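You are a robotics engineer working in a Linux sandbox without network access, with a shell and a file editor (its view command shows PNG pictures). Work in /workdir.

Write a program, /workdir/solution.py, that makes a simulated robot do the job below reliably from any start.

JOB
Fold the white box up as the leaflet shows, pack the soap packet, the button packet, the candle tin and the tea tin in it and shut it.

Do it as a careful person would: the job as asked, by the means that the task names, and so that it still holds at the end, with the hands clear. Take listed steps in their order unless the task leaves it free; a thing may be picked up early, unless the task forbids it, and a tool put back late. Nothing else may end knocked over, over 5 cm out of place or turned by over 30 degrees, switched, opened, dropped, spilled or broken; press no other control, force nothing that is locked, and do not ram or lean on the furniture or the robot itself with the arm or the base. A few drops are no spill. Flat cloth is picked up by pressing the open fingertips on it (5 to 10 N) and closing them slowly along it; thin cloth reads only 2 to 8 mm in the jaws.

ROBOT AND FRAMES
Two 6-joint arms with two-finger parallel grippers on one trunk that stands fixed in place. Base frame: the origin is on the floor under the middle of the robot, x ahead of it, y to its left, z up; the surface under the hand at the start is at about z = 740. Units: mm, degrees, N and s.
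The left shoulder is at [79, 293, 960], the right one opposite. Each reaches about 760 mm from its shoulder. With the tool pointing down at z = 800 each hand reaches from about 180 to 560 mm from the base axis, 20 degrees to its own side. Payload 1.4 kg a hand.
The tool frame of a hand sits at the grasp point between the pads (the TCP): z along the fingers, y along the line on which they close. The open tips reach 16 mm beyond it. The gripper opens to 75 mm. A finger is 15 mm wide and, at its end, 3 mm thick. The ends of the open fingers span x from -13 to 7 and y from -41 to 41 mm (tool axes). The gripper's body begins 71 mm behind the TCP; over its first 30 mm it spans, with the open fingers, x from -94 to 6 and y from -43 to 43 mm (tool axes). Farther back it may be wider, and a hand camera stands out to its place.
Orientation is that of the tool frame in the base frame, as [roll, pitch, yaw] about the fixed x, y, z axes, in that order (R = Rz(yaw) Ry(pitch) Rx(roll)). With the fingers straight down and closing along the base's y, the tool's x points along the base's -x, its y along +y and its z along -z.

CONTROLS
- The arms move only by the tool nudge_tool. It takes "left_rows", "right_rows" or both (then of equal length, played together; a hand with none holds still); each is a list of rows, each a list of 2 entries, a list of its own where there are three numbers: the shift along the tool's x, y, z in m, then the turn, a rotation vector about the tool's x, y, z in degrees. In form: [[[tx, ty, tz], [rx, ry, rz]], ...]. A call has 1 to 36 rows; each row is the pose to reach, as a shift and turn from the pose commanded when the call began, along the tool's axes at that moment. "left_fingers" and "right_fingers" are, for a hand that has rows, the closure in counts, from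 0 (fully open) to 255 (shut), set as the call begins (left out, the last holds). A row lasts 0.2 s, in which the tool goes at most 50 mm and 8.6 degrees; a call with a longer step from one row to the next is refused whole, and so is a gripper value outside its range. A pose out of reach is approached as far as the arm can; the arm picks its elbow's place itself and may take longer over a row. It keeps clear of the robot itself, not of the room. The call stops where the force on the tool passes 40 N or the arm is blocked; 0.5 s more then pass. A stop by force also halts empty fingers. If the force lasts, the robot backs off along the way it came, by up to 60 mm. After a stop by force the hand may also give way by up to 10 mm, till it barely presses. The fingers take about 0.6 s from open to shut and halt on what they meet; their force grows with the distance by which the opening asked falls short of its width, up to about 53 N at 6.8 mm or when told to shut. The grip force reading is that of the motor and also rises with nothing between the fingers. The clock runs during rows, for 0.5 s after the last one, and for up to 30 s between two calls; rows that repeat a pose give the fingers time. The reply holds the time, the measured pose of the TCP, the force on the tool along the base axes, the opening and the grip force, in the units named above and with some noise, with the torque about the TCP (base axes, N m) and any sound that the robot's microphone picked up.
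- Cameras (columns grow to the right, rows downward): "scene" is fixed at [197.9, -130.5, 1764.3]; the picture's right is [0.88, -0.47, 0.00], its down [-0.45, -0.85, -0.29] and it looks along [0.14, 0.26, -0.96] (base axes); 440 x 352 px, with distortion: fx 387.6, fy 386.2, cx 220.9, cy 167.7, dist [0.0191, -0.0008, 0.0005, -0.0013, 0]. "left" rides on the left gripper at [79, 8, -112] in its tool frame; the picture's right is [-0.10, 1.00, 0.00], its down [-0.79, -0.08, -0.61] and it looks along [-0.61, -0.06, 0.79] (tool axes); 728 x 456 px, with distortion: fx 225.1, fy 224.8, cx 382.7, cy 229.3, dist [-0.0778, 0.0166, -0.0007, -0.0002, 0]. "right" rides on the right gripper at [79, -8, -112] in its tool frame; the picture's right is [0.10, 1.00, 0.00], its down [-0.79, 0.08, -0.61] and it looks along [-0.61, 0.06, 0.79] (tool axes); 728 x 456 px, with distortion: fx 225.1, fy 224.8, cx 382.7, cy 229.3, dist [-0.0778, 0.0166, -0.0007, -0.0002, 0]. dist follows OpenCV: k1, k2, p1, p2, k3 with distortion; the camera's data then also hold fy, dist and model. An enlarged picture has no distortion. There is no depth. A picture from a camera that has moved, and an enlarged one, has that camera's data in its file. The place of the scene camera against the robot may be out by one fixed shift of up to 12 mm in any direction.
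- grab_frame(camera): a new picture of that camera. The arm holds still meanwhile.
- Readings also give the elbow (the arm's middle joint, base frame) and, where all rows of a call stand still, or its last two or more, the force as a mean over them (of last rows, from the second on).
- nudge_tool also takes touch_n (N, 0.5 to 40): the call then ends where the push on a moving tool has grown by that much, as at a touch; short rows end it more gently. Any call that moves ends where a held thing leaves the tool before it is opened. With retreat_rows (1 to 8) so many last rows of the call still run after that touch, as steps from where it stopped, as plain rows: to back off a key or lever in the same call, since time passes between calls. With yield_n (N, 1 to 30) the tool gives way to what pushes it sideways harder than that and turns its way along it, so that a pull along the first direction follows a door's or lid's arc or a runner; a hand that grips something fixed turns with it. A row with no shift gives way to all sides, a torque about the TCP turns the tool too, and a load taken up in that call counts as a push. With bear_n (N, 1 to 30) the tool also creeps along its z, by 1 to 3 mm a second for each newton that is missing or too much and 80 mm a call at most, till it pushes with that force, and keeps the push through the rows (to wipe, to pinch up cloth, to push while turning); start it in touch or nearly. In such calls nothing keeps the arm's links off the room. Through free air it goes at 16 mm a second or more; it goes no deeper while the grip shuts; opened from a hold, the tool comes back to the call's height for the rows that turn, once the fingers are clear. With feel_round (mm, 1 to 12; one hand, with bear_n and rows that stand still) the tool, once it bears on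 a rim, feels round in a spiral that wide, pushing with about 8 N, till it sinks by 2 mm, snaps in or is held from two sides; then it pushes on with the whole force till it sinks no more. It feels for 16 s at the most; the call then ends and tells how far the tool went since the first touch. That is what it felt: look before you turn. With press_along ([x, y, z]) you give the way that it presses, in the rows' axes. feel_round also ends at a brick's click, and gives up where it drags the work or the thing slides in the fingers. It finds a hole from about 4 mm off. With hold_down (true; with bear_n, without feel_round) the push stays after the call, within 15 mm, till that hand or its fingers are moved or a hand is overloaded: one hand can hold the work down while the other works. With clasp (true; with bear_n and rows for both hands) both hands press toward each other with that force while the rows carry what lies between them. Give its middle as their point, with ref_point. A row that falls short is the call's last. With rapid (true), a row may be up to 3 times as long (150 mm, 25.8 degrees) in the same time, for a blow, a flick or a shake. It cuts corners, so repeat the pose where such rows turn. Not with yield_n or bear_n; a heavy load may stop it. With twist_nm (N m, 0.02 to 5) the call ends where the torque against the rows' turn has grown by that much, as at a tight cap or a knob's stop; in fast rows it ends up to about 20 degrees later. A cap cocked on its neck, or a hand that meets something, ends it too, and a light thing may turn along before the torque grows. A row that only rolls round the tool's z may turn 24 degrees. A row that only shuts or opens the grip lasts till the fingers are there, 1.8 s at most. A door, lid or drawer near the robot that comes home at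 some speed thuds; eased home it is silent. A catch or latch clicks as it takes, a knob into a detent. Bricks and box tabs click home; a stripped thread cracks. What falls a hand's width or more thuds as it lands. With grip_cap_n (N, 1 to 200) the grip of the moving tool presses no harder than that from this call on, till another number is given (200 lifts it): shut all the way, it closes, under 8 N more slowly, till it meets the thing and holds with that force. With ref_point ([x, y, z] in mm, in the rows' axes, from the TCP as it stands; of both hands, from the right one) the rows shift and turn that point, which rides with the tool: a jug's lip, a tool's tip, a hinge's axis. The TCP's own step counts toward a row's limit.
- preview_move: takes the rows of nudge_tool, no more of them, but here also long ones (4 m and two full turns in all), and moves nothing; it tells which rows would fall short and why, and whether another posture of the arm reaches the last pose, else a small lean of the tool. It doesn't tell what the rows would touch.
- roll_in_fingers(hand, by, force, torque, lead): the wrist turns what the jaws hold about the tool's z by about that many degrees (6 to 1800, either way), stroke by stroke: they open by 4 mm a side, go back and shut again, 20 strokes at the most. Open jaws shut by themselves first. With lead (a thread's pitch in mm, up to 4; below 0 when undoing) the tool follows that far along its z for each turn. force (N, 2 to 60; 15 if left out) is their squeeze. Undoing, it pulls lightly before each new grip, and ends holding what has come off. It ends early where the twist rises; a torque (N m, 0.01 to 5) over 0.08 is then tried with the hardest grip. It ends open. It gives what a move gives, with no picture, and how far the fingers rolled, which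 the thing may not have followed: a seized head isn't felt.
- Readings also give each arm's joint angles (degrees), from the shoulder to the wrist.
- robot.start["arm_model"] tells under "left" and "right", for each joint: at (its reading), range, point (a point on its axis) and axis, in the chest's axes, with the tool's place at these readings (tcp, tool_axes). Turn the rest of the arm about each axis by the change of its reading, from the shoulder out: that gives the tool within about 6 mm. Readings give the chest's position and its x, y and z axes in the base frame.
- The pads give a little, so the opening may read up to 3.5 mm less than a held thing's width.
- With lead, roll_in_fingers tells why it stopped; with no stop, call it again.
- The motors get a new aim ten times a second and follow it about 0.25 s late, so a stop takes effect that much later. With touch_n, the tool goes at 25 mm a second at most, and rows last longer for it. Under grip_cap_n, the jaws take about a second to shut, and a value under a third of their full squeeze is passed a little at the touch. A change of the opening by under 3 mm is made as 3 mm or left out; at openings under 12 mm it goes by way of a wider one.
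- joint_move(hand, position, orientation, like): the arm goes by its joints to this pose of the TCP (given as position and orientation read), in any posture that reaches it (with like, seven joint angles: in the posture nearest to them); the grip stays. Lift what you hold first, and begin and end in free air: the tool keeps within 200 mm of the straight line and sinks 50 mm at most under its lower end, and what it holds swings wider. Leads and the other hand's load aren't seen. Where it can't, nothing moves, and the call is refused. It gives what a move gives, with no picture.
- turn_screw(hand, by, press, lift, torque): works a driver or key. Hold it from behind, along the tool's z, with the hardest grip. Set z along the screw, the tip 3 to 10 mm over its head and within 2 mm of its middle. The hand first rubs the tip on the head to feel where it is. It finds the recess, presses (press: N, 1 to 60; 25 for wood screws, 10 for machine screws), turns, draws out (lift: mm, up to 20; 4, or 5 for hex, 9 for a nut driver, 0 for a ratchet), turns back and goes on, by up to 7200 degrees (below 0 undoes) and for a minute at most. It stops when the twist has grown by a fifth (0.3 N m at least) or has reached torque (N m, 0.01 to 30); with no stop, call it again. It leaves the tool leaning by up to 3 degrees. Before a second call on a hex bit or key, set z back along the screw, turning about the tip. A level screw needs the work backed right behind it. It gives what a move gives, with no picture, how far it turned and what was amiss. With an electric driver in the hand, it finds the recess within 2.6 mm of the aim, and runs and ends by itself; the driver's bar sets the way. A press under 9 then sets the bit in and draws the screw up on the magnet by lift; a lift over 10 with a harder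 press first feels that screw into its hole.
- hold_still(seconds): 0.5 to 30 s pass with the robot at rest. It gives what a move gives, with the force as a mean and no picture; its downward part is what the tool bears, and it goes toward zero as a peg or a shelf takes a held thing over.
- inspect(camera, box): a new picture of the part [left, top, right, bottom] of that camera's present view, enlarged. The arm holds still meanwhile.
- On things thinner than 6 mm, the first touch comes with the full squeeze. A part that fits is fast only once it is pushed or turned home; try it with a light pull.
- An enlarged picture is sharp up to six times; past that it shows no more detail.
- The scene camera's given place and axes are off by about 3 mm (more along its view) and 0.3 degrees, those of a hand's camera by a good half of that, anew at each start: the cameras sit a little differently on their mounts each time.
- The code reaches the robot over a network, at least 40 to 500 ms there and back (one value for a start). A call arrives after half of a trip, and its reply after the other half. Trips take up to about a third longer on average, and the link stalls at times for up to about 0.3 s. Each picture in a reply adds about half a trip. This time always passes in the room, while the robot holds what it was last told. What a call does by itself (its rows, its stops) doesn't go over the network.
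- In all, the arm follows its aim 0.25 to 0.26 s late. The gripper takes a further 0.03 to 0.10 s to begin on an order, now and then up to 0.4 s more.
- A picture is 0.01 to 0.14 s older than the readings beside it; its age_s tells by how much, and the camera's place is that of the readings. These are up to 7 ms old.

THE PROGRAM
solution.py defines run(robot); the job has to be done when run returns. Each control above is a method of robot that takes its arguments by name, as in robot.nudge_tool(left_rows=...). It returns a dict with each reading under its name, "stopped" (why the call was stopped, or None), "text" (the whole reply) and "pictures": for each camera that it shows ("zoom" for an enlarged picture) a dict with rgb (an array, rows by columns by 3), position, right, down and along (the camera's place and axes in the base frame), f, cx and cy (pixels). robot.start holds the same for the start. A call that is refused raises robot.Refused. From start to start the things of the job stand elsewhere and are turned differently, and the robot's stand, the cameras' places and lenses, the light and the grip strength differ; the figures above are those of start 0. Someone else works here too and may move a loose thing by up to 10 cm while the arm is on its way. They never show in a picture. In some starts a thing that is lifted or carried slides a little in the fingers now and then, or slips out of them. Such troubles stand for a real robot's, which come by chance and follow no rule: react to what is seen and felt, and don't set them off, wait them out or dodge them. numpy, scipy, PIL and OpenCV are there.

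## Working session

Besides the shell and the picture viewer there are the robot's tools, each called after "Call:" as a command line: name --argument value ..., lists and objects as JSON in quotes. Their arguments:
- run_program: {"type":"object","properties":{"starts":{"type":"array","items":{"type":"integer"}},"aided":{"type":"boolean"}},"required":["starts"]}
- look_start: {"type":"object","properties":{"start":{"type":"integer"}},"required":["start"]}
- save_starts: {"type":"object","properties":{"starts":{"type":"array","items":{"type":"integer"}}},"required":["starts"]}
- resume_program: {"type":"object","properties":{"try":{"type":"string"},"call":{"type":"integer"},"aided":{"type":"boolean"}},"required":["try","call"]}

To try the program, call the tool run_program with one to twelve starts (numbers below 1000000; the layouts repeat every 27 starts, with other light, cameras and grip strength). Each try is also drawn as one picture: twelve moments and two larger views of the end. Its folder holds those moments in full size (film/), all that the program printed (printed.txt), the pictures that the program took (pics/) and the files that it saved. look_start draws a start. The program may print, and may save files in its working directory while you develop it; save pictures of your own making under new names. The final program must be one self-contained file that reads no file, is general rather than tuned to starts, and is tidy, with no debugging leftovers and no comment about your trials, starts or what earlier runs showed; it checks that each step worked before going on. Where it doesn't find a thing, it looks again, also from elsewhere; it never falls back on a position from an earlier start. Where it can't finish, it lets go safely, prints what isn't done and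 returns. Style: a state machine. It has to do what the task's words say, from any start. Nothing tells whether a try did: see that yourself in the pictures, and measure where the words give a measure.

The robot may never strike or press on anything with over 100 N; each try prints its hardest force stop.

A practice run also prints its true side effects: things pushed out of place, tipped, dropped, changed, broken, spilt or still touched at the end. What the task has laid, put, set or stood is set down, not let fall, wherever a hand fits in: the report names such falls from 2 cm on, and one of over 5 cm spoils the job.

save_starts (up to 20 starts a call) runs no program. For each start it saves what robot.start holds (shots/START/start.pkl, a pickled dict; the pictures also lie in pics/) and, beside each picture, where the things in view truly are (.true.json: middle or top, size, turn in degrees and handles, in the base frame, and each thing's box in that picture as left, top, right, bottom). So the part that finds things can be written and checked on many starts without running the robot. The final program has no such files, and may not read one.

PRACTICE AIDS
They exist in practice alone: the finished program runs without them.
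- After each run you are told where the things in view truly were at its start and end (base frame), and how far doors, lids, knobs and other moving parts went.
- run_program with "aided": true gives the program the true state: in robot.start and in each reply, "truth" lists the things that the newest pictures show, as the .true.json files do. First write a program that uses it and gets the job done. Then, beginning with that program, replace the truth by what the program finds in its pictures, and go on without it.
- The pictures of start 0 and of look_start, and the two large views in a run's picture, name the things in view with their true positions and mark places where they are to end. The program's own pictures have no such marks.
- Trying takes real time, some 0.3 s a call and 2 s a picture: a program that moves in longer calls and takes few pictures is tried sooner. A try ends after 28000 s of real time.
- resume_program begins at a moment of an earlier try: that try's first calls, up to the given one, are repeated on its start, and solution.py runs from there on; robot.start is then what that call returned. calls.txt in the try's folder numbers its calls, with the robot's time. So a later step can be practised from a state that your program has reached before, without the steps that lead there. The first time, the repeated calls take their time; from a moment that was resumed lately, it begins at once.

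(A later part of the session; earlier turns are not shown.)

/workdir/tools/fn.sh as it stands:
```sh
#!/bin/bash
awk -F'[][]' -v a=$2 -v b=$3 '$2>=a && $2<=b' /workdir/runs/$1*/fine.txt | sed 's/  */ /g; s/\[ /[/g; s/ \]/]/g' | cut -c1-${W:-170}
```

Call:
run_program --starts '[28,32,41,39]' --aided true

```text
start 28: the program ran to its end; ended at 856 s after 631 calls; force stops 0; side effects: none; picture: runs/061_start28/film.png
truly, at the start (base frame, mm): white box middle [459.0, -25.0, 741.0], turned 140.0 degrees; soap packet middle [450.0, 264.0, 749.0], turned -66.0 degrees; white box inside top [458.0, -26.0, 743.0], turned 140.0 degrees; button packet middle [474.0, -300.0, 749.0], turned -106.0 degrees; candle tin middle [302.0, 283.0, 750.0], turned 88.0 degrees; tea tin middle [233.0, -318.0, 750.0], turned -123.0 degrees; white box lid middle [344.0, -163.0, 741.0], turned to -0.0 degrees (shut 90.0, open 0.0); white box lid flap middle [290.0, -227.0, 741.0], turned to 0.0 degrees (shut 90.0, open 0.0); white box right front ear middle [428.0, 125.0, 741.0], turned to -0.0 degrees (shut 90.0, open 0.0); white box left lid wing middle [426.0, -236.0, 741.0], turned to 0.0 degrees (shut 90.0, open 0.0); white box back wall middle [400.0, -96.0, 741.0], turned to -0.0 degrees (shut 90.0, open 0.0); white box right side middle [367.0, 52.0, 741.0], turned to 0.0 degrees (shut 90.0, open 0.0); white box right lid wing middle [258.0, -95.0, 741.0], turned to 0.0 degrees (shut 90.0, open 0.0); white box left back ear middle [492.0, -173.0, 741.0], turned to 0.0 degrees (shut 90.0, open 0.0); white box right back ear middle [308.0, -19.0, 741.0], turned to 0.0 degrees (shut 90.0, open 0.0); white box front wall middle [519.0, 46.0, 741.0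], turned to -0.0 degrees (shut 90.0, open 0.0)
truly, at the end (base frame, mm): white box middle [337.0, 4.0, 742.0], turned 0.0 degrees; soap packet middle [493.0, 309.0, 749.0], turned 0.0 degrees; white box inside top [337.0, 6.0, 743.0], turned 0.0 degrees; button packet middle [491.0, -335.0, 749.0], turned -179.0 degrees; candle tin middle [303.0, 345.0, 750.0], turned 93.0 degrees; tea tin middle [233.0, -318.0, 750.0], turned -123.0 degrees; white box wall top middle [336.0, -62.0, 789.0], turned to 85.8 degrees (shut 90.0, open 0.0); white box right back ear middle [407.0, 68.0, 765.0], turned to 93.7 degrees (shut 90.0, open 0.0); white box left back ear middle [266.0, 70.0, 765.0], turned to 90.9 degrees (shut 90.0, open 0.0); white box front wall middle [336.0, -65.0, 765.0], turned to 89.4 degrees (shut 90.0, open 0.0); white box back wall middle [337.0, 97.0, 742.0], turned to -0.0 degrees (shut 90.0, open 0.0); white box inner wall middle [336.0, -58.0, 766.0], turned to 93.3 degrees (shut 90.0, open 0.0); white box left front ear middle [269.0, -61.0, 766.0], turned to 89.6 degrees (shut 90.0, open 0.0); white box right side middle [433.0, 4.0, 765.0], turned to 89.0 degrees (shut 90.0, open 0.0); white box left side middle [240.0, 5.0, 765.0], turned to 89.0 degrees (shut 90.0, open 0.0); white box lid middle [337.0, 185.0, 741.0], turned to 0.0 degrees (shut 90.0, open 0.0)
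truly, parts that move: white box lid turns from 90 (shut) to 0 (open) degrees: -0 at the start, -0 to -0 on the way, 0 at the end; white box lid flap turns from 90 (shut) to 0 (open) degrees: 0 at the start, 0 to 0 on the way, -0 at the end; white box right front ear turns from 90 (shut) to 0 (open) degrees: -0 at the start, -6.3 to 150.2 on the way, 89.6 at the end; white box left lid wing turns from 90 (shut) to 0 (open) degrees: 0 at the start, 0 to 0.1 on the way, 0.1 at the end; white box back wall turns from 90 (shut) to 0 (open) degrees: -0 at the start, -2 to 0.2 on the way, -0 at the end; white box right side turns from 90 (shut) to 0 (open) degrees: 0 at the start, 0 to 137.5 on the way, 89 at the end; white box right lid wing turns from 90 (shut) to 0 (open) degrees: 0 at the start, 0 to 0.1 on the way, 0.1 at the end; white box left back ear turns from 90 (shut) to 0 (open) degrees: 0 at the start, -4.8 to 159.5 on the way, 90.9 at the end
halted at wings

start 32: the program ran to its end; ended at 570 s after 453 calls; force stops 0; side effects: none; picture: runs/061_start32/film.png
truly, at the start (base frame, mm): white box middle [295.0, 42.0, 741.0], turned -114.0 degrees; soap packet middle [247.0, 273.0, 749.0], turned 107.0 degrees; white box inside top [296.0, 41.0, 743.0], turned -114.0 degrees; button packet middle [423.0, -248.0, 749.0], turned -139.0 degrees; candle tin middle [342.0, 274.0, 750.0], turned -120.0 degrees; tea tin middle [255.0, -196.0, 750.0], turned -161.0 degrees; white box right back ear middle [329.0, -106.0, 741.0], turned to 0.0 degrees (shut 90.0, open 0.0); white box right side middle [245.0, -68.0, 741.0], turned to 0.0 degrees (shut 90.0, open 0.0); white box back wall middle [379.0, 3.0, 741.0], turned to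 -0.0 degrees (shut 90.0, open 0.0); white box right lid wing middle [416.0, -134.0, 741.0], turned to 0.0 degrees (shut 90.0, open 0.0); white box left side middle [345.0, 151.0, 741.0], turned to 0.0 degrees (shut 90.0, open 0.0); white box left front ear middle [258.0, 190.0, 741.0], turned to -0.0 degrees (shut 90.0, open 0.0); white box lid middle [459.0, -33.0, 741.0], turned to -0.0 degrees (shut 90.0, open 0.0); white box left back ear middle [428.0, 113.0, 741.0], turned to 0.0 degrees (shut 90.0, open 0.0); white box right front ear middle [159.0, -28.0, 741.0], turned to -0.0 degrees (shut 90.0, open 0.0); white box front wall middle [210.0, 80.0, 741.0], turned to -0.0 degrees (shut 90.0, open 0.0)
truly, at the end (base frame, mm): white box middle [334.0, 47.0, 741.0], turned -98.0 degrees; soap packet middle [279.0, 354.0, 749.0], turned 180.0 degrees; white box inside top [336.0, 47.0, 743.0], turned -98.0 degrees; button packet middle [442.0, -251.0, 749.0], turned 180.0 degrees; candle tin middle [380.0, 344.0, 750.0], turned -128.0 degrees; tea tin middle [282.0, -315.0, 750.0], turned 164.0 degrees; white box left front ear middle [275.0, 129.0, 770.0], turned to 81.8 degrees (shut 90.0, open 0.0); white box front wall middle [242.0, 60.0, 742.0], turned to 0.0 degrees (shut 90.0, open 0.0); white box right side middle [320.0, -56.0, 764.0], turned to 70.2 degrees (shut 90.0, open 0.0); white box right back ear middle [387.0, -40.0, 773.0], turned to 92.4 degrees (shut 90.0, open 0.0); white box left side middle [349.0, 147.0, 765.0], turned to 79.2 degrees (shut 90.0, open 0.0); white box left back ear middle [417.0, 112.0, 769.0], turned to 74.1 degrees (shut 90.0, open 0.0); white box back wall middle [426.0, 34.0, 742.0], turned to 0.0 degrees (shut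 90.0, open 0.0); white box wall top middle [216.0, 64.0, 742.0], turned to -0.0 degrees (shut 90.0, open 0.0); white box right front ear middle [226.0, -43.0, 763.0], turned to -1.2 degrees (shut 90.0, open 0.0); white box inner wall middle [190.0, 68.0, 742.0], turned to -0.0 degrees (shut 90.0, open 0.0)
truly, parts that move: white box right back ear turns from 90 (shut) to 0 (open) degrees: 0 at the start, -2.4 to 160.3 on the way, 92.4 at the end; white box right side turns from 90 (shut) to 0 (open) degrees: 0 at the start, 0 to 135.6 on the way, 70.2 at the end; white box back wall turns from 90 (shut) to 0 (open) degrees: -0 at the start, -0 to -0 on the way, 0 at the end; white box right lid wing turns from 90 (shut) to 0 (open) degrees: 0 at the start, 0 to 0 on the way, 0 at the end; white box left side turns from 90 (shut) to 0 (open) degrees: 0 at the start, 0 to 135.5 on the way, 79.2 at the end; white box left front ear turns from 90 (shut) to 0 (open) degrees: -0 at the start, -2.3 to 148.3 on the way, 81.8 at the end; white box lid turns from 90 (shut) to 0 (open) degrees: -0 at the start, -0 to -0 on the way, -0 at the end; white box left back ear turns from 90 (shut) to 0 (open) degrees: 0 at the start, -2.3 to 159.3 on the way, 74.1 at the end
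Trouble while trying to fold the ears in: right hand would fall short: row 4, 5 (row 4: the arm would meet the robot's body; short by 4.0 mm and 0.0 degrees; no clear posture reaches the last pose from here; it does with the tool turned by [-15.0, 1.0, 0.0] degrees about the base axes)
Trouble while trying to fold the ears in: right hand would fall short: row 4, 5 (row 4: the arm would meet the robot's body; short by 4.0 mm and 0.0 degrees; no clear posture reaches the last pose from here; it does with the tool turned by [-15.0, 1.0, 0.0] degrees about the base axes)
Trouble while trying to fold the ears in: right hand would fall short: row 4, 5 (row 4: the arm would meet the robot's body; short by 4.0 mm and 0.0 degrees; no clear posture reaches the last pose from here; it does with the tool turned by [-15.0, 1.0, 0.0] degrees about the base axes)
halted at ears

start 41: the program ran to its end; ended at 533 s after 462 calls; force stops 0; side effects: none; picture: runs/061_start41/film.png
truly, at the start (base frame, mm): white box middle [404.0, 59.0, 741.0], turned -112.0 degrees; soap packet middle [585.0, 285.0, 749.0], turned -16.0 degrees; white box inside top [406.0, 58.0, 743.0], turned -112.0 degrees; button packet middle [385.0, -161.0, 749.0], turned -69.0 degrees; candle tin middle [394.0, 429.0, 750.0], turned 135.0 degrees; tea tin middle [418.0, -257.0, 750.0], turned -58.0 degrees; white box right side middle [359.0, -53.0, 741.0], turned to 0.0 degrees (shut 90.0, open 0.0); white box right front ear middle [271.0, -17.0, 741.0], turned to -0.0 degrees (shut 90.0, open 0.0); white box right back ear middle [444.0, -87.0, 741.0], turned to 0.0 degrees (shut 90.0, open 0.0); white box front wall middle [319.0, 94.0, 741.0], turned to -0.0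 degrees (shut 90.0, open 0.0); white box wall top middle [294.0, 104.0, 741.0], turned to -0.0 degrees (shut 90.0, open 0.0); white box back wall middle [490.0, 24.0, 741.0], turned to -0.0 degrees (shut 90.0, open 0.0); white box inner wall middle [269.0, 114.0, 741.0], turned to -0.0 degrees (shut 90.0, open 0.0); white box right lid wing middle [532.0, -112.0, 741.0], turned to 0.0 degrees (shut 90.0, open 0.0); white box lid middle [571.0, -10.0, 741.0], turned to -0.0 degrees (shut 90.0, open 0.0); white box left side middle [450.0, 170.0, 741.0], turned to 0.0 degrees (shut 90.0, open 0.0)
truly, at the end (base frame, mm): white box middle [344.0, 2.0, 742.0], turned -1.0 degrees; soap packet middle [585.0, 285.0, 749.0], turned -16.0 degrees; white box inside top [344.0, 4.0, 743.0], turned -1.0 degrees; button packet middle [335.0, -321.0, 749.0], turned -1.0 degrees; candle tin middle [394.0, 429.0, 750.0], turned 135.0 degrees; tea tin middle [418.0, -257.0, 750.0], turned -58.0 degrees; white box wall top middle [343.0, -64.0, 789.0], turned to 88.8 degrees (shut 90.0, open 0.0); white box right back ear middle [415.0, 66.0, 765.0], turned to 92.1 degrees (shut 90.0, open 0.0); white box left back ear middle [274.0, 68.0, 765.0], turned to 91.4 degrees (shut 90.0, open 0.0); white box front wall middle [343.0, -67.0, 765.0], turned to 89.4 degrees (shut 90.0, open 0.0); white box back wall middle [345.0, 95.0, 742.0], turned to -0.0 degrees (shut 90.0, open 0.0); white box inner wall middle [343.0, -60.0, 766.0], turned to 90.3 degrees (shut 90.0, open 0.0); white box left front ear middle [275.0, -63.0, 765.0], turned to 89.6 degrees (shut 90.0, open 0.0); white box right side middle [441.0, 1.0, 765.0], turned to 89.1 degrees (shut 90.0, open 0.0); white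 box left side middle [247.0, 3.0, 765.0], turned to 89.1 degrees (shut 90.0, open 0.0); white box lid middle [346.0, 182.0, 742.0], turned to 0.0 degrees (shut 90.0, open 0.0)
truly, parts that move: white box right side turns from 90 (shut) to 0 (open) degrees: 0 at the start, 0 to 134 on the way, 89.1 at the end; white box right front ear turns from 90 (shut) to 0 (open) degrees: -0 at the start, -0 to 149.5 on the way, 89.6 at the end; white box right back ear turns from 90 (shut) to 0 (open) degrees: 0 at the start, 0 to 160.1 on the way, 92.1 at the end; white box front wall turns from 90 (shut) to 0 (open) degrees: -0 at the start, -0 to 93.2 on the way, 89.4 at the end; white box wall top turns from 90 (shut) to 0 (open) degrees: -0 at the start, -0 to 98.1 on the way, 88.8 at the end; white box back wall turns from 90 (shut) to 0 (open) degrees: -0 at the start, -0.6 to 0.4 on the way, -0 at the end; white box inner wall turns from 90 (shut) to 0 (open) degrees: -0 at the start, -0 to 109.8 on the way, 90.3 at the end; white box right lid wing turns from 90 (shut) to 0 (open) degrees: 0 at the start, 0 to 0 on the way, 0 at the end
halted at wings

start 39: the program ran to its end; ended at 532 s after 481 calls; force stops 0; side effects: none; picture: runs/061_start39/film.png
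truly, at the start (base frame, mm): white box middle [409.0, 58.0, 741.0], turned -81.0 degrees; soap packet middle [463.0, 287.0, 749.0], turned 23.0 degrees; white box inside top [410.0, 58.0, 743.0], turned -81.0 degrees; button packet middle [571.0, -102.0, 749.0], turned -170.0 degrees; candle tin middle [335.0, 251.0, 750.0], turned -169.0 degrees; tea tin middle [451.0, -159.0, 750.0], turned 64.0 degrees; white box right front ear middle [334.0, -76.0, 741.0], turned to -0.0 degrees (shut 90.0, open 0.0); white box left front ear middle [296.0, 161.0, 741.0], turned to -0.0 degrees (shut 90.0, open 0.0); white box left side middle [390.0, 176.0, 741.0], turned to 0.0 degrees (shut 90.0, open 0.0); white box right side middle [428.0, -61.0, 741.0], turned to 0.0 degrees (shut 90.0, open 0.0); white box left back ear middle [481.0, 191.0, 741.0], turned to 0.0 degrees (shut 90.0, open 0.0); white box wall top middle [290.0, 39.0, 741.0], turned to -0.0 degrees (shut 90.0, open 0.0); white box front wall middle [317.0, 43.0, 741.0], turned to -0.0 degrees (shut 90.0, open 0.0); white box inner wall middle [264.0, 35.0, 741.0], turned to -0.0 degrees (shut 90.0, open 0.0); white box right back ear middle [519.0, -46.0, 741.0], turned to 0.0 degrees (shut 90.0, open 0.0); white box back wall middle [500.0, 73.0, 741.0], turned to -0.0 degrees (shut 90.0, open 0.0)
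truly, at the end (base frame, mm): white box middle [358.0, -7.0, 742.0], turned -88.0 degrees; soap packet middle [488.0, 315.0, 749.0], turned 1.0 degrees; white box inside top [360.0, -7.0, 743.0], turned -88.0 degrees; button packet middle [510.0, -243.0, 749.0], turned -180.0 degrees; candle tin middle [329.0, 344.0, 750.0], turned -166.0 degrees; tea tin middle [430.0, -305.0, 750.0], turned 54.0 degrees; white box right side middle [361.0, -108.0, 765.0], turned to 80.9 degrees (shut 90.0, open 0.0); white box right back ear middle [425.0, -79.0, 769.0], turned to 91.7 degrees (shut 90.0, open 0.0); white box right front ear middle [291.0, -81.0, 769.0], turned to 83.7 degrees (shut 90.0, open 0.0); white box back wall middle [451.0, -4.0, 742.0], turned to -0.1 degrees (shut 90.0, open 0.0); white box front wall middle [265.0, -10.0, 742.0], turned to 0.1 degrees (shut 90.0, open 0.0); white box wall top middle [238.0, -11.0, 742.0], turned to -0.0 degrees (shut 90.0, open 0.0); white box left back ear middle [421.0, 71.0, 771.0], turned to 89.7 degrees (shut 90.0, open 0.0); white box left front ear middle [288.0, 64.0, 771.0], turned to 85.7 degrees (shut 90.0, open 0.0); white box right lid wing middle [545.0, -111.0, 742.0], turned to 0.1 degrees (shut 90.0, open 0.0); white box inner wall middle [212.0, -12.0, 742.0], turned to -0.0 degrees (shut 90.0, open 0.0)
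truly, parts that move: white box right front ear turns from 90 (shut) to 0 (open) degrees: -0 at the start, -1.8 to 148.1 on the way, 83.7 at the end; white box left front ear turns from 90 (shut) to 0 (open) degrees: -0 at the start, -0.1 to 150.5 on the way, 85.7 at the end; white box left side turns from 90 (shut) to 0 (open) degrees: 0 at the start, 0 to 134.1 on the way, 76.3 at the end; white box right side turns from 90 (shut) to 0 (open) degrees: 0 at the start, 0 to 135.2 on the way, 80.9 at the end; white box left back ear turns from 90 (shut) to 0 (open) degrees: 0 at the start, -0.1 to 158.4 on the way, 89.7 at the end; white box wall top turns from 90 (shut) to 0 (open) degrees: -0 at the start, -0 to -0 on the way, -0 at the end; white box front wall turns from 90 (shut) to 0 (open) degrees: -0 at the start, -0 to 0.1 on the way, 0.1 at the end; white box inner wall turns from 90 (shut) to 0 (open) degrees: -0 at the start, -0 to -0 on the way, -0 at the end
Trouble while trying to fold the front wall and roll the inner wall in: the side wall is not between the fingers
Trouble while trying to fold the front wall and roll the inner wall in: the side wall is not between the fingers
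Trouble while trying to fold the front wall and roll the inner wall in: the side wall is not between the fingers
halted at front
```

```bash
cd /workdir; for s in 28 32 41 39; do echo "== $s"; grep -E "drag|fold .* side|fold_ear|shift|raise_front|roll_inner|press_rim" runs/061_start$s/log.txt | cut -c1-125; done
```

```text
== 28
[145]   drag   (423,5,261) 
[163]   drag   (396,18,-75) 
[181]   drag   (369,16,-49) 
[199]   drag   (359,9,-27) 
[217]   drag   (347,0,-5) 
[290]   fold left left side  (346,1,-5) LBE=-1 LFE=-1 LS=81
[362]   fold right right side  (347,1,-5) RBE=-1 RFE=-1 RS=82
[387]   fold_ear left left back ear  (346,1,-5) LBE=92 LS=76
[412]   fold_ear left left front ear  (347,1,-6) LFE=86 LS=81
[437]   fold_ear right right back ear  (339,4,-8) LBE=91 RBE=10
[462]   fold_ear right right back ear  (339,3,-8) RBE=94 RS=78
[487]   fold_ear right right front ear  (340,3,-8) RFE=82 RS=80
[511]   shift right  (343,-3,89) RS=82
[564]   raise_front   (336,6,90) front=53 inner=2 LFE=86 LS=79 RS=79 rim=32
[612]   roll_inner_wall   (337,4,90) front=90 inner=99 LFE=90 LS=89 RFE=90 RS=89 rim=80
[627]   press_rim   (337,4,90) inner=93 rim=86
== 32
[178]   drag   (335,3,-5) 
[245]   fold left left side  (334,4,-5) LS=81
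[315]   fold right right side  (334,2,-5) RS=81
[340]   fold_ear left left back ear  (334,3,-5) LBE=92 LS=76
[365]   fold_ear left left front ear  (334,3,-5) LFE=82
[390]   fold_ear right right back ear  (337,0,-4) LBE=89 RBE=93 RS=70
[405]   fold_ear right right front ear FAILED right hand would fall short: row 4, 5 (row 4: the arm would meet the robot's bo
[424]   fold_ear right right front ear FAILED right hand would fall short: row 4, 5 (row 4: the arm would meet the robot's bo
[443]   fold_ear right right front ear FAILED right hand would fall short: row 4, 5 (row 4: the arm would meet the robot's bo
== 41
[79]   drag   (369,10,-6) 
[148]   fold left left side  (369,11,-6) LS=81
[218]   fold right right side  (368,9,-6) RS=80
[243]   fold_ear left left back ear  (368,10,-6) LBE=92 LS=76
[268]   fold_ear left left front ear  (369,10,-6) LFE=83 LS=80
[293]   fold_ear right right back ear  (369,10,-6) RBE=92 RS=74
[318]   fold_ear right right front ear  (369,9,-6) RFE=85 RS=78
[342]   shift right  (350,0,89) RS=80
[395]   raise_front   (343,4,90) front=52 inner=2 LFE=83 RFE=85 rim=30
[443]   roll_inner_wall   (344,2,89) front=90 inner=99 LFE=90 LS=89 RFE=90 RS=89 rim=80
[458]   press_rim   (344,2,89) inner=90 rim=89
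== 39
[178]   drag   (356,7,2) 
[245]   fold left left side  (356,8,2) LS=80
[315]   fold right right side  (356,7,3) RS=80
[340]   fold_ear left left back ear  (356,7,3) LBE=91 LS=75
[365]   fold_ear left left front ear  (356,7,2) LFE=86 LS=73
[390]   fold_ear right right back ear  (356,7,2) LS=76 RBE=92 RS=74
[415]   fold_ear right right front ear  (357,8,3) LBE=90 RFE=84 RS=79
[433]   shift right FAILED the side wall is not between the fingers (357,7,3) 
[453]   shift right FAILED the side wall is not between the fingers (358,2,2) RS=81
[473]   shift right FAILED the side wall is not between the fingers (358,-3,2) 
```

```bash
cd /workdir; grep -n -A3 "shift right FAILED" runs/061_start39/log.txt | head -3 | cut -c1-150;  tail -14 runs/061_start39/fine.txt | cut -c1-150; grep "look" runs/061_start39/log.txt | tail -4 | cut -c1-150; echo; tail -22 runs/061_start32/log.txt | cut -c1-130 | grep -v "EARS\|FAILURE"; grep table runs/061_start32/log.txt | cut -c1-60; grep table runs/060_start32/log.txt | cut -c1-60; cat src/find.py | sed -n '/^class Table/,$p'
```

```text
57:[433]   shift right FAILED the side wall is not between the fingers (357,7,3) 
58-[433] FAILURE the side wall is not between the fingers
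59-[441] FRONT t 498
[406] go (356, 7, 2) | r [ -95.1 -150.9   12.8] F [-0.2  0.2 -0.8] g56 
[408] go (356, 8, 3) RFE=65 RS=92 | r [-90.3 -80.6  34.3] F [ 5.   1.3 -2.2] g56 
[410] go (357, 8, 3) RFE=148 RS=84 | r [-54.9 -91.4  31.5] F [ 1.3 -0.4 -1.5] g25 
[413] go (357, 8, 3) RFE=130 RS=81 | r [-50.4 -91.6  31.1] F [ 1.   0.  -1.6] g56 
[415] go (357, 8, 3) RFE=84 RS=79 | r [-102.4 -116.4   71.8] F [ 0.3 -0.8  1.8] g56 
[429] go (357, 7, 3) | r [   7.  -102.    70.3] F [-0.1 -0.1 -1.1] g40 
[431] go (357, 7, 3) | r [   6.5 -101.6   27.7] F [-0.1 -0.3 -0.3] g40 
[433] grip (357, 7, 3) | r [   3.7 -103.2   25.8] F [-0.  -0.1  0.7] g7 
[449] go (358, 2, 2) RS=81 | r [   4.6 -103.3   69.5] F [-0.1 -0.1 -0.6] g40 
[451] go (358, 2, 2) | r [   5.7 -101.6   29.7] F [ 0.  -0.1 -1.3] g40 
[453] grip (358, 2, 2) | r [   5.4 -102.2   28.3] F [-0.1  0.  -0.6] g10 
[469] go (358, -3, 2) | r [   4.6 -102.8   71.9] F [ 0.   0.1 -1.9] g40 
[471] go (358, -3, 2) | r [   6.8 -101.6   29.7] F [-0.1 -0.1 -1.3] g40 
[473] grip (358, -3, 2) | r [   5.4 -102.2   27.7] F [-0.1 -0.1 -0.3] g10 
[421]     look 0.83 (350,7,2) err(-7,-0,-1) 
[425]     look 0.81 (349,7,2) err(-8,-0,-1) 
[445]     look 0.86 (350,2,2) err(-8,-0,-0) 
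[465]     look 0.85 (351,-3,1) err(-7,-0,-1) 

[315]   fold right right side  (334,2,-5) RS=81
[317] SIDES t 413
[321]     look 0.91 (330,4,-5) err(-4,2,0) RS=80/81
[340]   fold_ear left left back ear  (334,3,-5) LBE=92 LS=76
[346]     look 0.86 (330,4,-5) err(-4,1,0) LS=75/76 LBE=94/92 RS=80/81
[365]   fold_ear left left front ear  (334,3,-5) LFE=82
[371]     look 0.85 (330,4,-5) err(-4,1,0) LS=74/74 LFE=82/82 LBE=94/92 RS=80/81
[390]   fold_ear right right back ear  (337,0,-4) LBE=89 RBE=93 RS=70
[396]     look 0.90 (333,-0,-4) err(-4,1,-0) 
[405]   fold_ear right right front ear FAILED right hand would fall short: row 4, 5 (row 4: the arm would meet the robot's body; s
[424]   fold_ear right right front ear FAILED right hand would fall short: row 4, 5 (row 4: the arm would meet the robot's body; s
[443]   fold_ear right right front ear FAILED right hand would fall short: row 4, 5 (row 4: the arm would meet the robot's body; s
[28] table 222.0 645.0 box [290.1  42.1] -24.4 ([295.0, 42.0
[28] table 222.0 645.0 box [290.5  42.2] -24.4 ([295.0, 42.0
class Table:
    """The table's front edge, the foot of what stands behind the box, and the cells where other things lie."""

    def __init__(self, views, tints, blank, things):
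        loose = footprint(blank)
        for thing in things:
            paint(loose, thing.corners())
        apart = distance_to(loose) > 22
        off, steps, weight = np.zeros(MAP.shape[:2] + (2,)), np.zeros(MAP.shape[:2]), np.full(MAP.shape[:2], 1e-9)
        for view in views:
            tint, light = from_above(view, view.tint) - tints[view.hand], from_above(view, view.light)
            step = np.abs(np.roll(light, 2, 0) - np.roll(light, -2, 0))
            steepness = (view.eye[2] - TABLE) / np.linalg.norm(MAP - view.eye, axis=-1)
            sure = np.isfinite(step) * np.clip(steepness - 0.3, 0, 1) ** 3
            off += sure[..., None] * np.nan_to_num(tint)
            steps += sure * np.nan_to_num(np.minimum(step / 0.12, 1))
            weight += sure
        off, self.seen = cv2.GaussianBlur(off / weight[..., None], (0, 0), 0.8), weight > 1e-4
        middle = self.seen & apart & (np.abs(MAP_Y) < 380)
        edge = (steps / weight * middle).sum(1) / np.maximum(middle.sum(1), 50)
        self.front = max(MAP_X[(edge > 0.6) & (MAP_X < 330)], default=MAP_X[0]) - 8
        white = (middle & (off[..., 0] - off[..., 1] > 0.07) & (np.linalg.norm(off, axis=-1) < 0.3)).sum(1) > 10
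        self.back = min(MAP_X[white & (MAP_X > self.front + 420)], default=MAP_X[-1])
        self.taken = self.seen & apart & (np.linalg.norm(off, axis=-1) > 0.15) & (MAP[..., 0] > self.front)


class Thing:
    """One of the things to pack, and where it was last seen."""

    def __init__(self, name, hue, size, is_round):
        self.name, self.hue, self.size, self.is_round = name, hue, np.array(size, float), is_round
        self.place, self.yaw, self.packed = None, 0.0, False

    @property
    def frame(self):
        return pose(self.place, turn(self.yaw * Z))

    def corners(self, frame=None):
        ring = [turn(a * Z)[:2, 0] for a in range(0, 360, 15)] if self.is_round else CUBE[::2, :2]
        shape = np.array([[*(p * self.size[:2] / 2), z] for p in ring for z in (0, self.size[2])])
        return apply(self.frame if frame is None else frame, shape)

    def colour(self, view, tint):
        """The pixels of the thing's colour, and those of any strong colour."""
        off = view.tint - tint
        strong = (np.hypot(off[..., 0], off[..., 1]) > 0.2) & (view.light > np.median(view.light) - 1.7) & (view.hidden == 0)
        own = strong & (np.abs(wrap(np.degrees(np.arctan2(off[..., 1], off[..., 0])) - self.hue)) < 15)
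        return cv2.morphologyEx(own.astype(np.uint8), cv2.MORPH_OPEN, np.ones((2, 2), np.uint8)), strong

    def shows_within(self, view, tint, points):
        """How many pixels within the hull of some points have the thing's colour."""
        pixels, hull = view.project(points), np.zeros(view.hidden.shape, np.uint8)
        if np.isfinite(pixels).all():
            cv2.fillConvexPoly(hull, cv2.convexHull(np.round(pixels).astype(np.int32)), 1)
        return int((hull & self.colour(view, tint)[0]).sum())

    def patches(self, view, tint):
        """The pixels of each patch of the thing's colour that is in full view."""
        own, strong = self.colour(view, tint)
        _, labels, stats, _ = cv2.connectedComponentsWithStats(cv2.dilate(own, np.ones((9, 9), np.uint8)))
        border = cv2.dilate(np.pad(view.hidden[1:-1, 1:-1], 1, constant_values=1), np.ones((3, 3), np.uint8)) > 0
        for k in np.argsort(-stats[1:, cv2.CC_STAT_AREA])[:4] + 1:
            patch = (labels == k) & strong
            if patch.sum() > 50 and (patch & border).sum() < 4:
                yield np.argwhere(patch)[:, ::-1]

    def seek(self, view, tint):
        """Fit the thing's outline to the view: (distance from the camera, place, yaw), or None if it is not there."""
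        ways = np.array([turn(a * Z)[:2, 0] for a in range(0, 360, 12)]).T

        def misfits(state):
            corners = view.project(self.corners(pose([*state[:2], TABLE], turn(state[2] * Z))))
            return np.nan_to_num((corners @ ways).max(0) - reach, nan=50)

        best = None
        for pixels in self.patches(view, tint):
            reach = np.sort(pixels @ ways, axis=0)[-2] + 1.2
            guess = view.on_level(pixels.mean(0), TABLE + 0.6 * self.size[2])
            distance = np.linalg.norm(guess - view.eye)
            if distance > 650 or (guess - view.eye) @ view.place[:3, 2] < 0:
                continue
            for yaw in (0,) if self.is_round else (0, 60, 120):
                fit = least_squares(misfits, [*guess[:2], yaw], max_nfev=25)
                misfit = max(fit.fun.std(), 0.7 * abs(fit.fun.mean())) / (0.6 + 250 / distance)
                if misfit < 1 and (best is None or misfit < best[0]):
                    best = misfit, distance, np.array([*fit.x[:2], TABLE]), fit.x[2]
        return best and best[1:]


def things_to_pack():
    return [Thing('soap packet', 62, (62, 40, 19), False), Thing('button packet', 182, (56, 38, 18), False),
            Thing('candle tin', -9, (46, 46, 20), True), Thing('tea tin', 222, (44, 44, 20), True)]
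```

```bash
cd /workdir; tools/fn.sh 061_start32 396 405;  sed -n '431,436p' runs/061_start39/calls.txt | cut -c1-150; sed -n '/^\[ *405\|^405/p' runs/061_start32/calls.txt | cut -c1-300; cat tools/t_map.py; tools/fn.sh 061_start41 425 440; tools/fn.sh 061_start32 372 390
```

```text
[404] go (337, -1, -4) LS=76 LBE=88 | r [-96.1 -168.9 54.6] F [-0.1 0.4 -0.4] g56 
[405] go (337, -1, -4) | r [-96.1 -168.9 54.6] F [-0.1 0.4 -0.4] g56 
431 489.8 s nudge_tool
432 489.9 s preview_move
433 491.4 s nudge_tool
434 491.5 s preview_move
435 492.9 s nudge_tool
436 492.9 s preview_move
405 523.3 s preview_move
exec(open('/workdir/tools/dev.py').read())
import warnings; warnings.simplefilter('ignore')
class R: pass
ims=[]
for s in [int(a) for a in sys.argv[1:]]:
    r=R(); r.start=st=pickle.load(open(f'shots/{s}/start.pkl','rb')); rig=Rig(r); tr=Tracker(rig)
    V=[tr.view(h,st['pictures'][h]) for h in HANDS]; app=find_blank(V); tr.box=app[0]; sh=tr.fit(V,(12,7,4,3,2),app)
    M=[from_above(v,bright(v.rgb).astype(np.float32)) for v in V]
    im=np.where(np.isfinite(M[0])&((MAP[...,1:2]>0)|~np.isfinite(M[1])),M[0],M[1]); im=np.nan_to_num(im).astype(np.uint8)
    im=cv2.resize(np.ascontiguousarray(im[::-1,::-1]),None,fx=1.3,fy=1.3); cv2.putText(im,str(s),(3,14),0,0.5,(0,255,255),1); ims.append(im)
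sheet(ims,4)
[425] go (343, 3, 90) inner=50 | r [-35.6 -1.1 10.] F [-1.1 -0.1 -5.4] g33 
[427] go (343, 3, 90) | r [-54.4 -0.9 11.3] F [-2.2 -0.5 1.3] g33 
[429] go (343, 3, 90) inner=98 rim=72 LS=89 RS=88 | r [-61.5 -0.3 11.1] F [-1.1 -0.3 1.1] g15 
[431] go (344, 2, 89) inner=110 rim=70 | r [-64. -0.9 11.9] F [1.4 0.4 2.2] g10 
[433] go (344, 2, 89) inner=105 rim=75 | r [-64.9 0.3 12.7] F [-0.7 -0.4 2.2] g9 
[435] go (344, 2, 89) inner=100 rim=80 | r [-66.1 -0.3 0.6] F [-0.5 0.5 -13.2] g9 click, click
[437] go (344, 2, 89) | r [-64.9 -0.1 1.5] F [0.1 0.1 0.] g9 
[439] go (344, 2, 89) inner=99 | r [-65.2 1.6 7.8] F [-0.2 -0. 1.4] g75 
[379] go (334, 3, -5) LS=76 LBE=89 | r [84.9 -158.6 68.7] F [0.2 0.1 -0.7] g56 
[381] go (334, 3, -5) | r [90.1 -152.4 20.5] F [-0.1 0.3 -1.4] g56 
[383] go (334, 3, -5) RBE=145 RS=79 | r [34.4 -72.7 27.6] F [-0.3 -0.2 0.2] g56 
[385] go (334, 3, -5) RBE=160 RS=77 | r [31.6 -95.2 25.1] F [-0. 0.1 0.7] g19 
[388] go (334, 3, -5) RBE=140 | r [30.8 -94.1 25.1] F [0. -0.1 1.] g56 
[390] go (337, 0, -4) RBE=93 RS=70 | r [84.1 -102.3 76.2] F [0.3 -0.6 -0.] g56 
```

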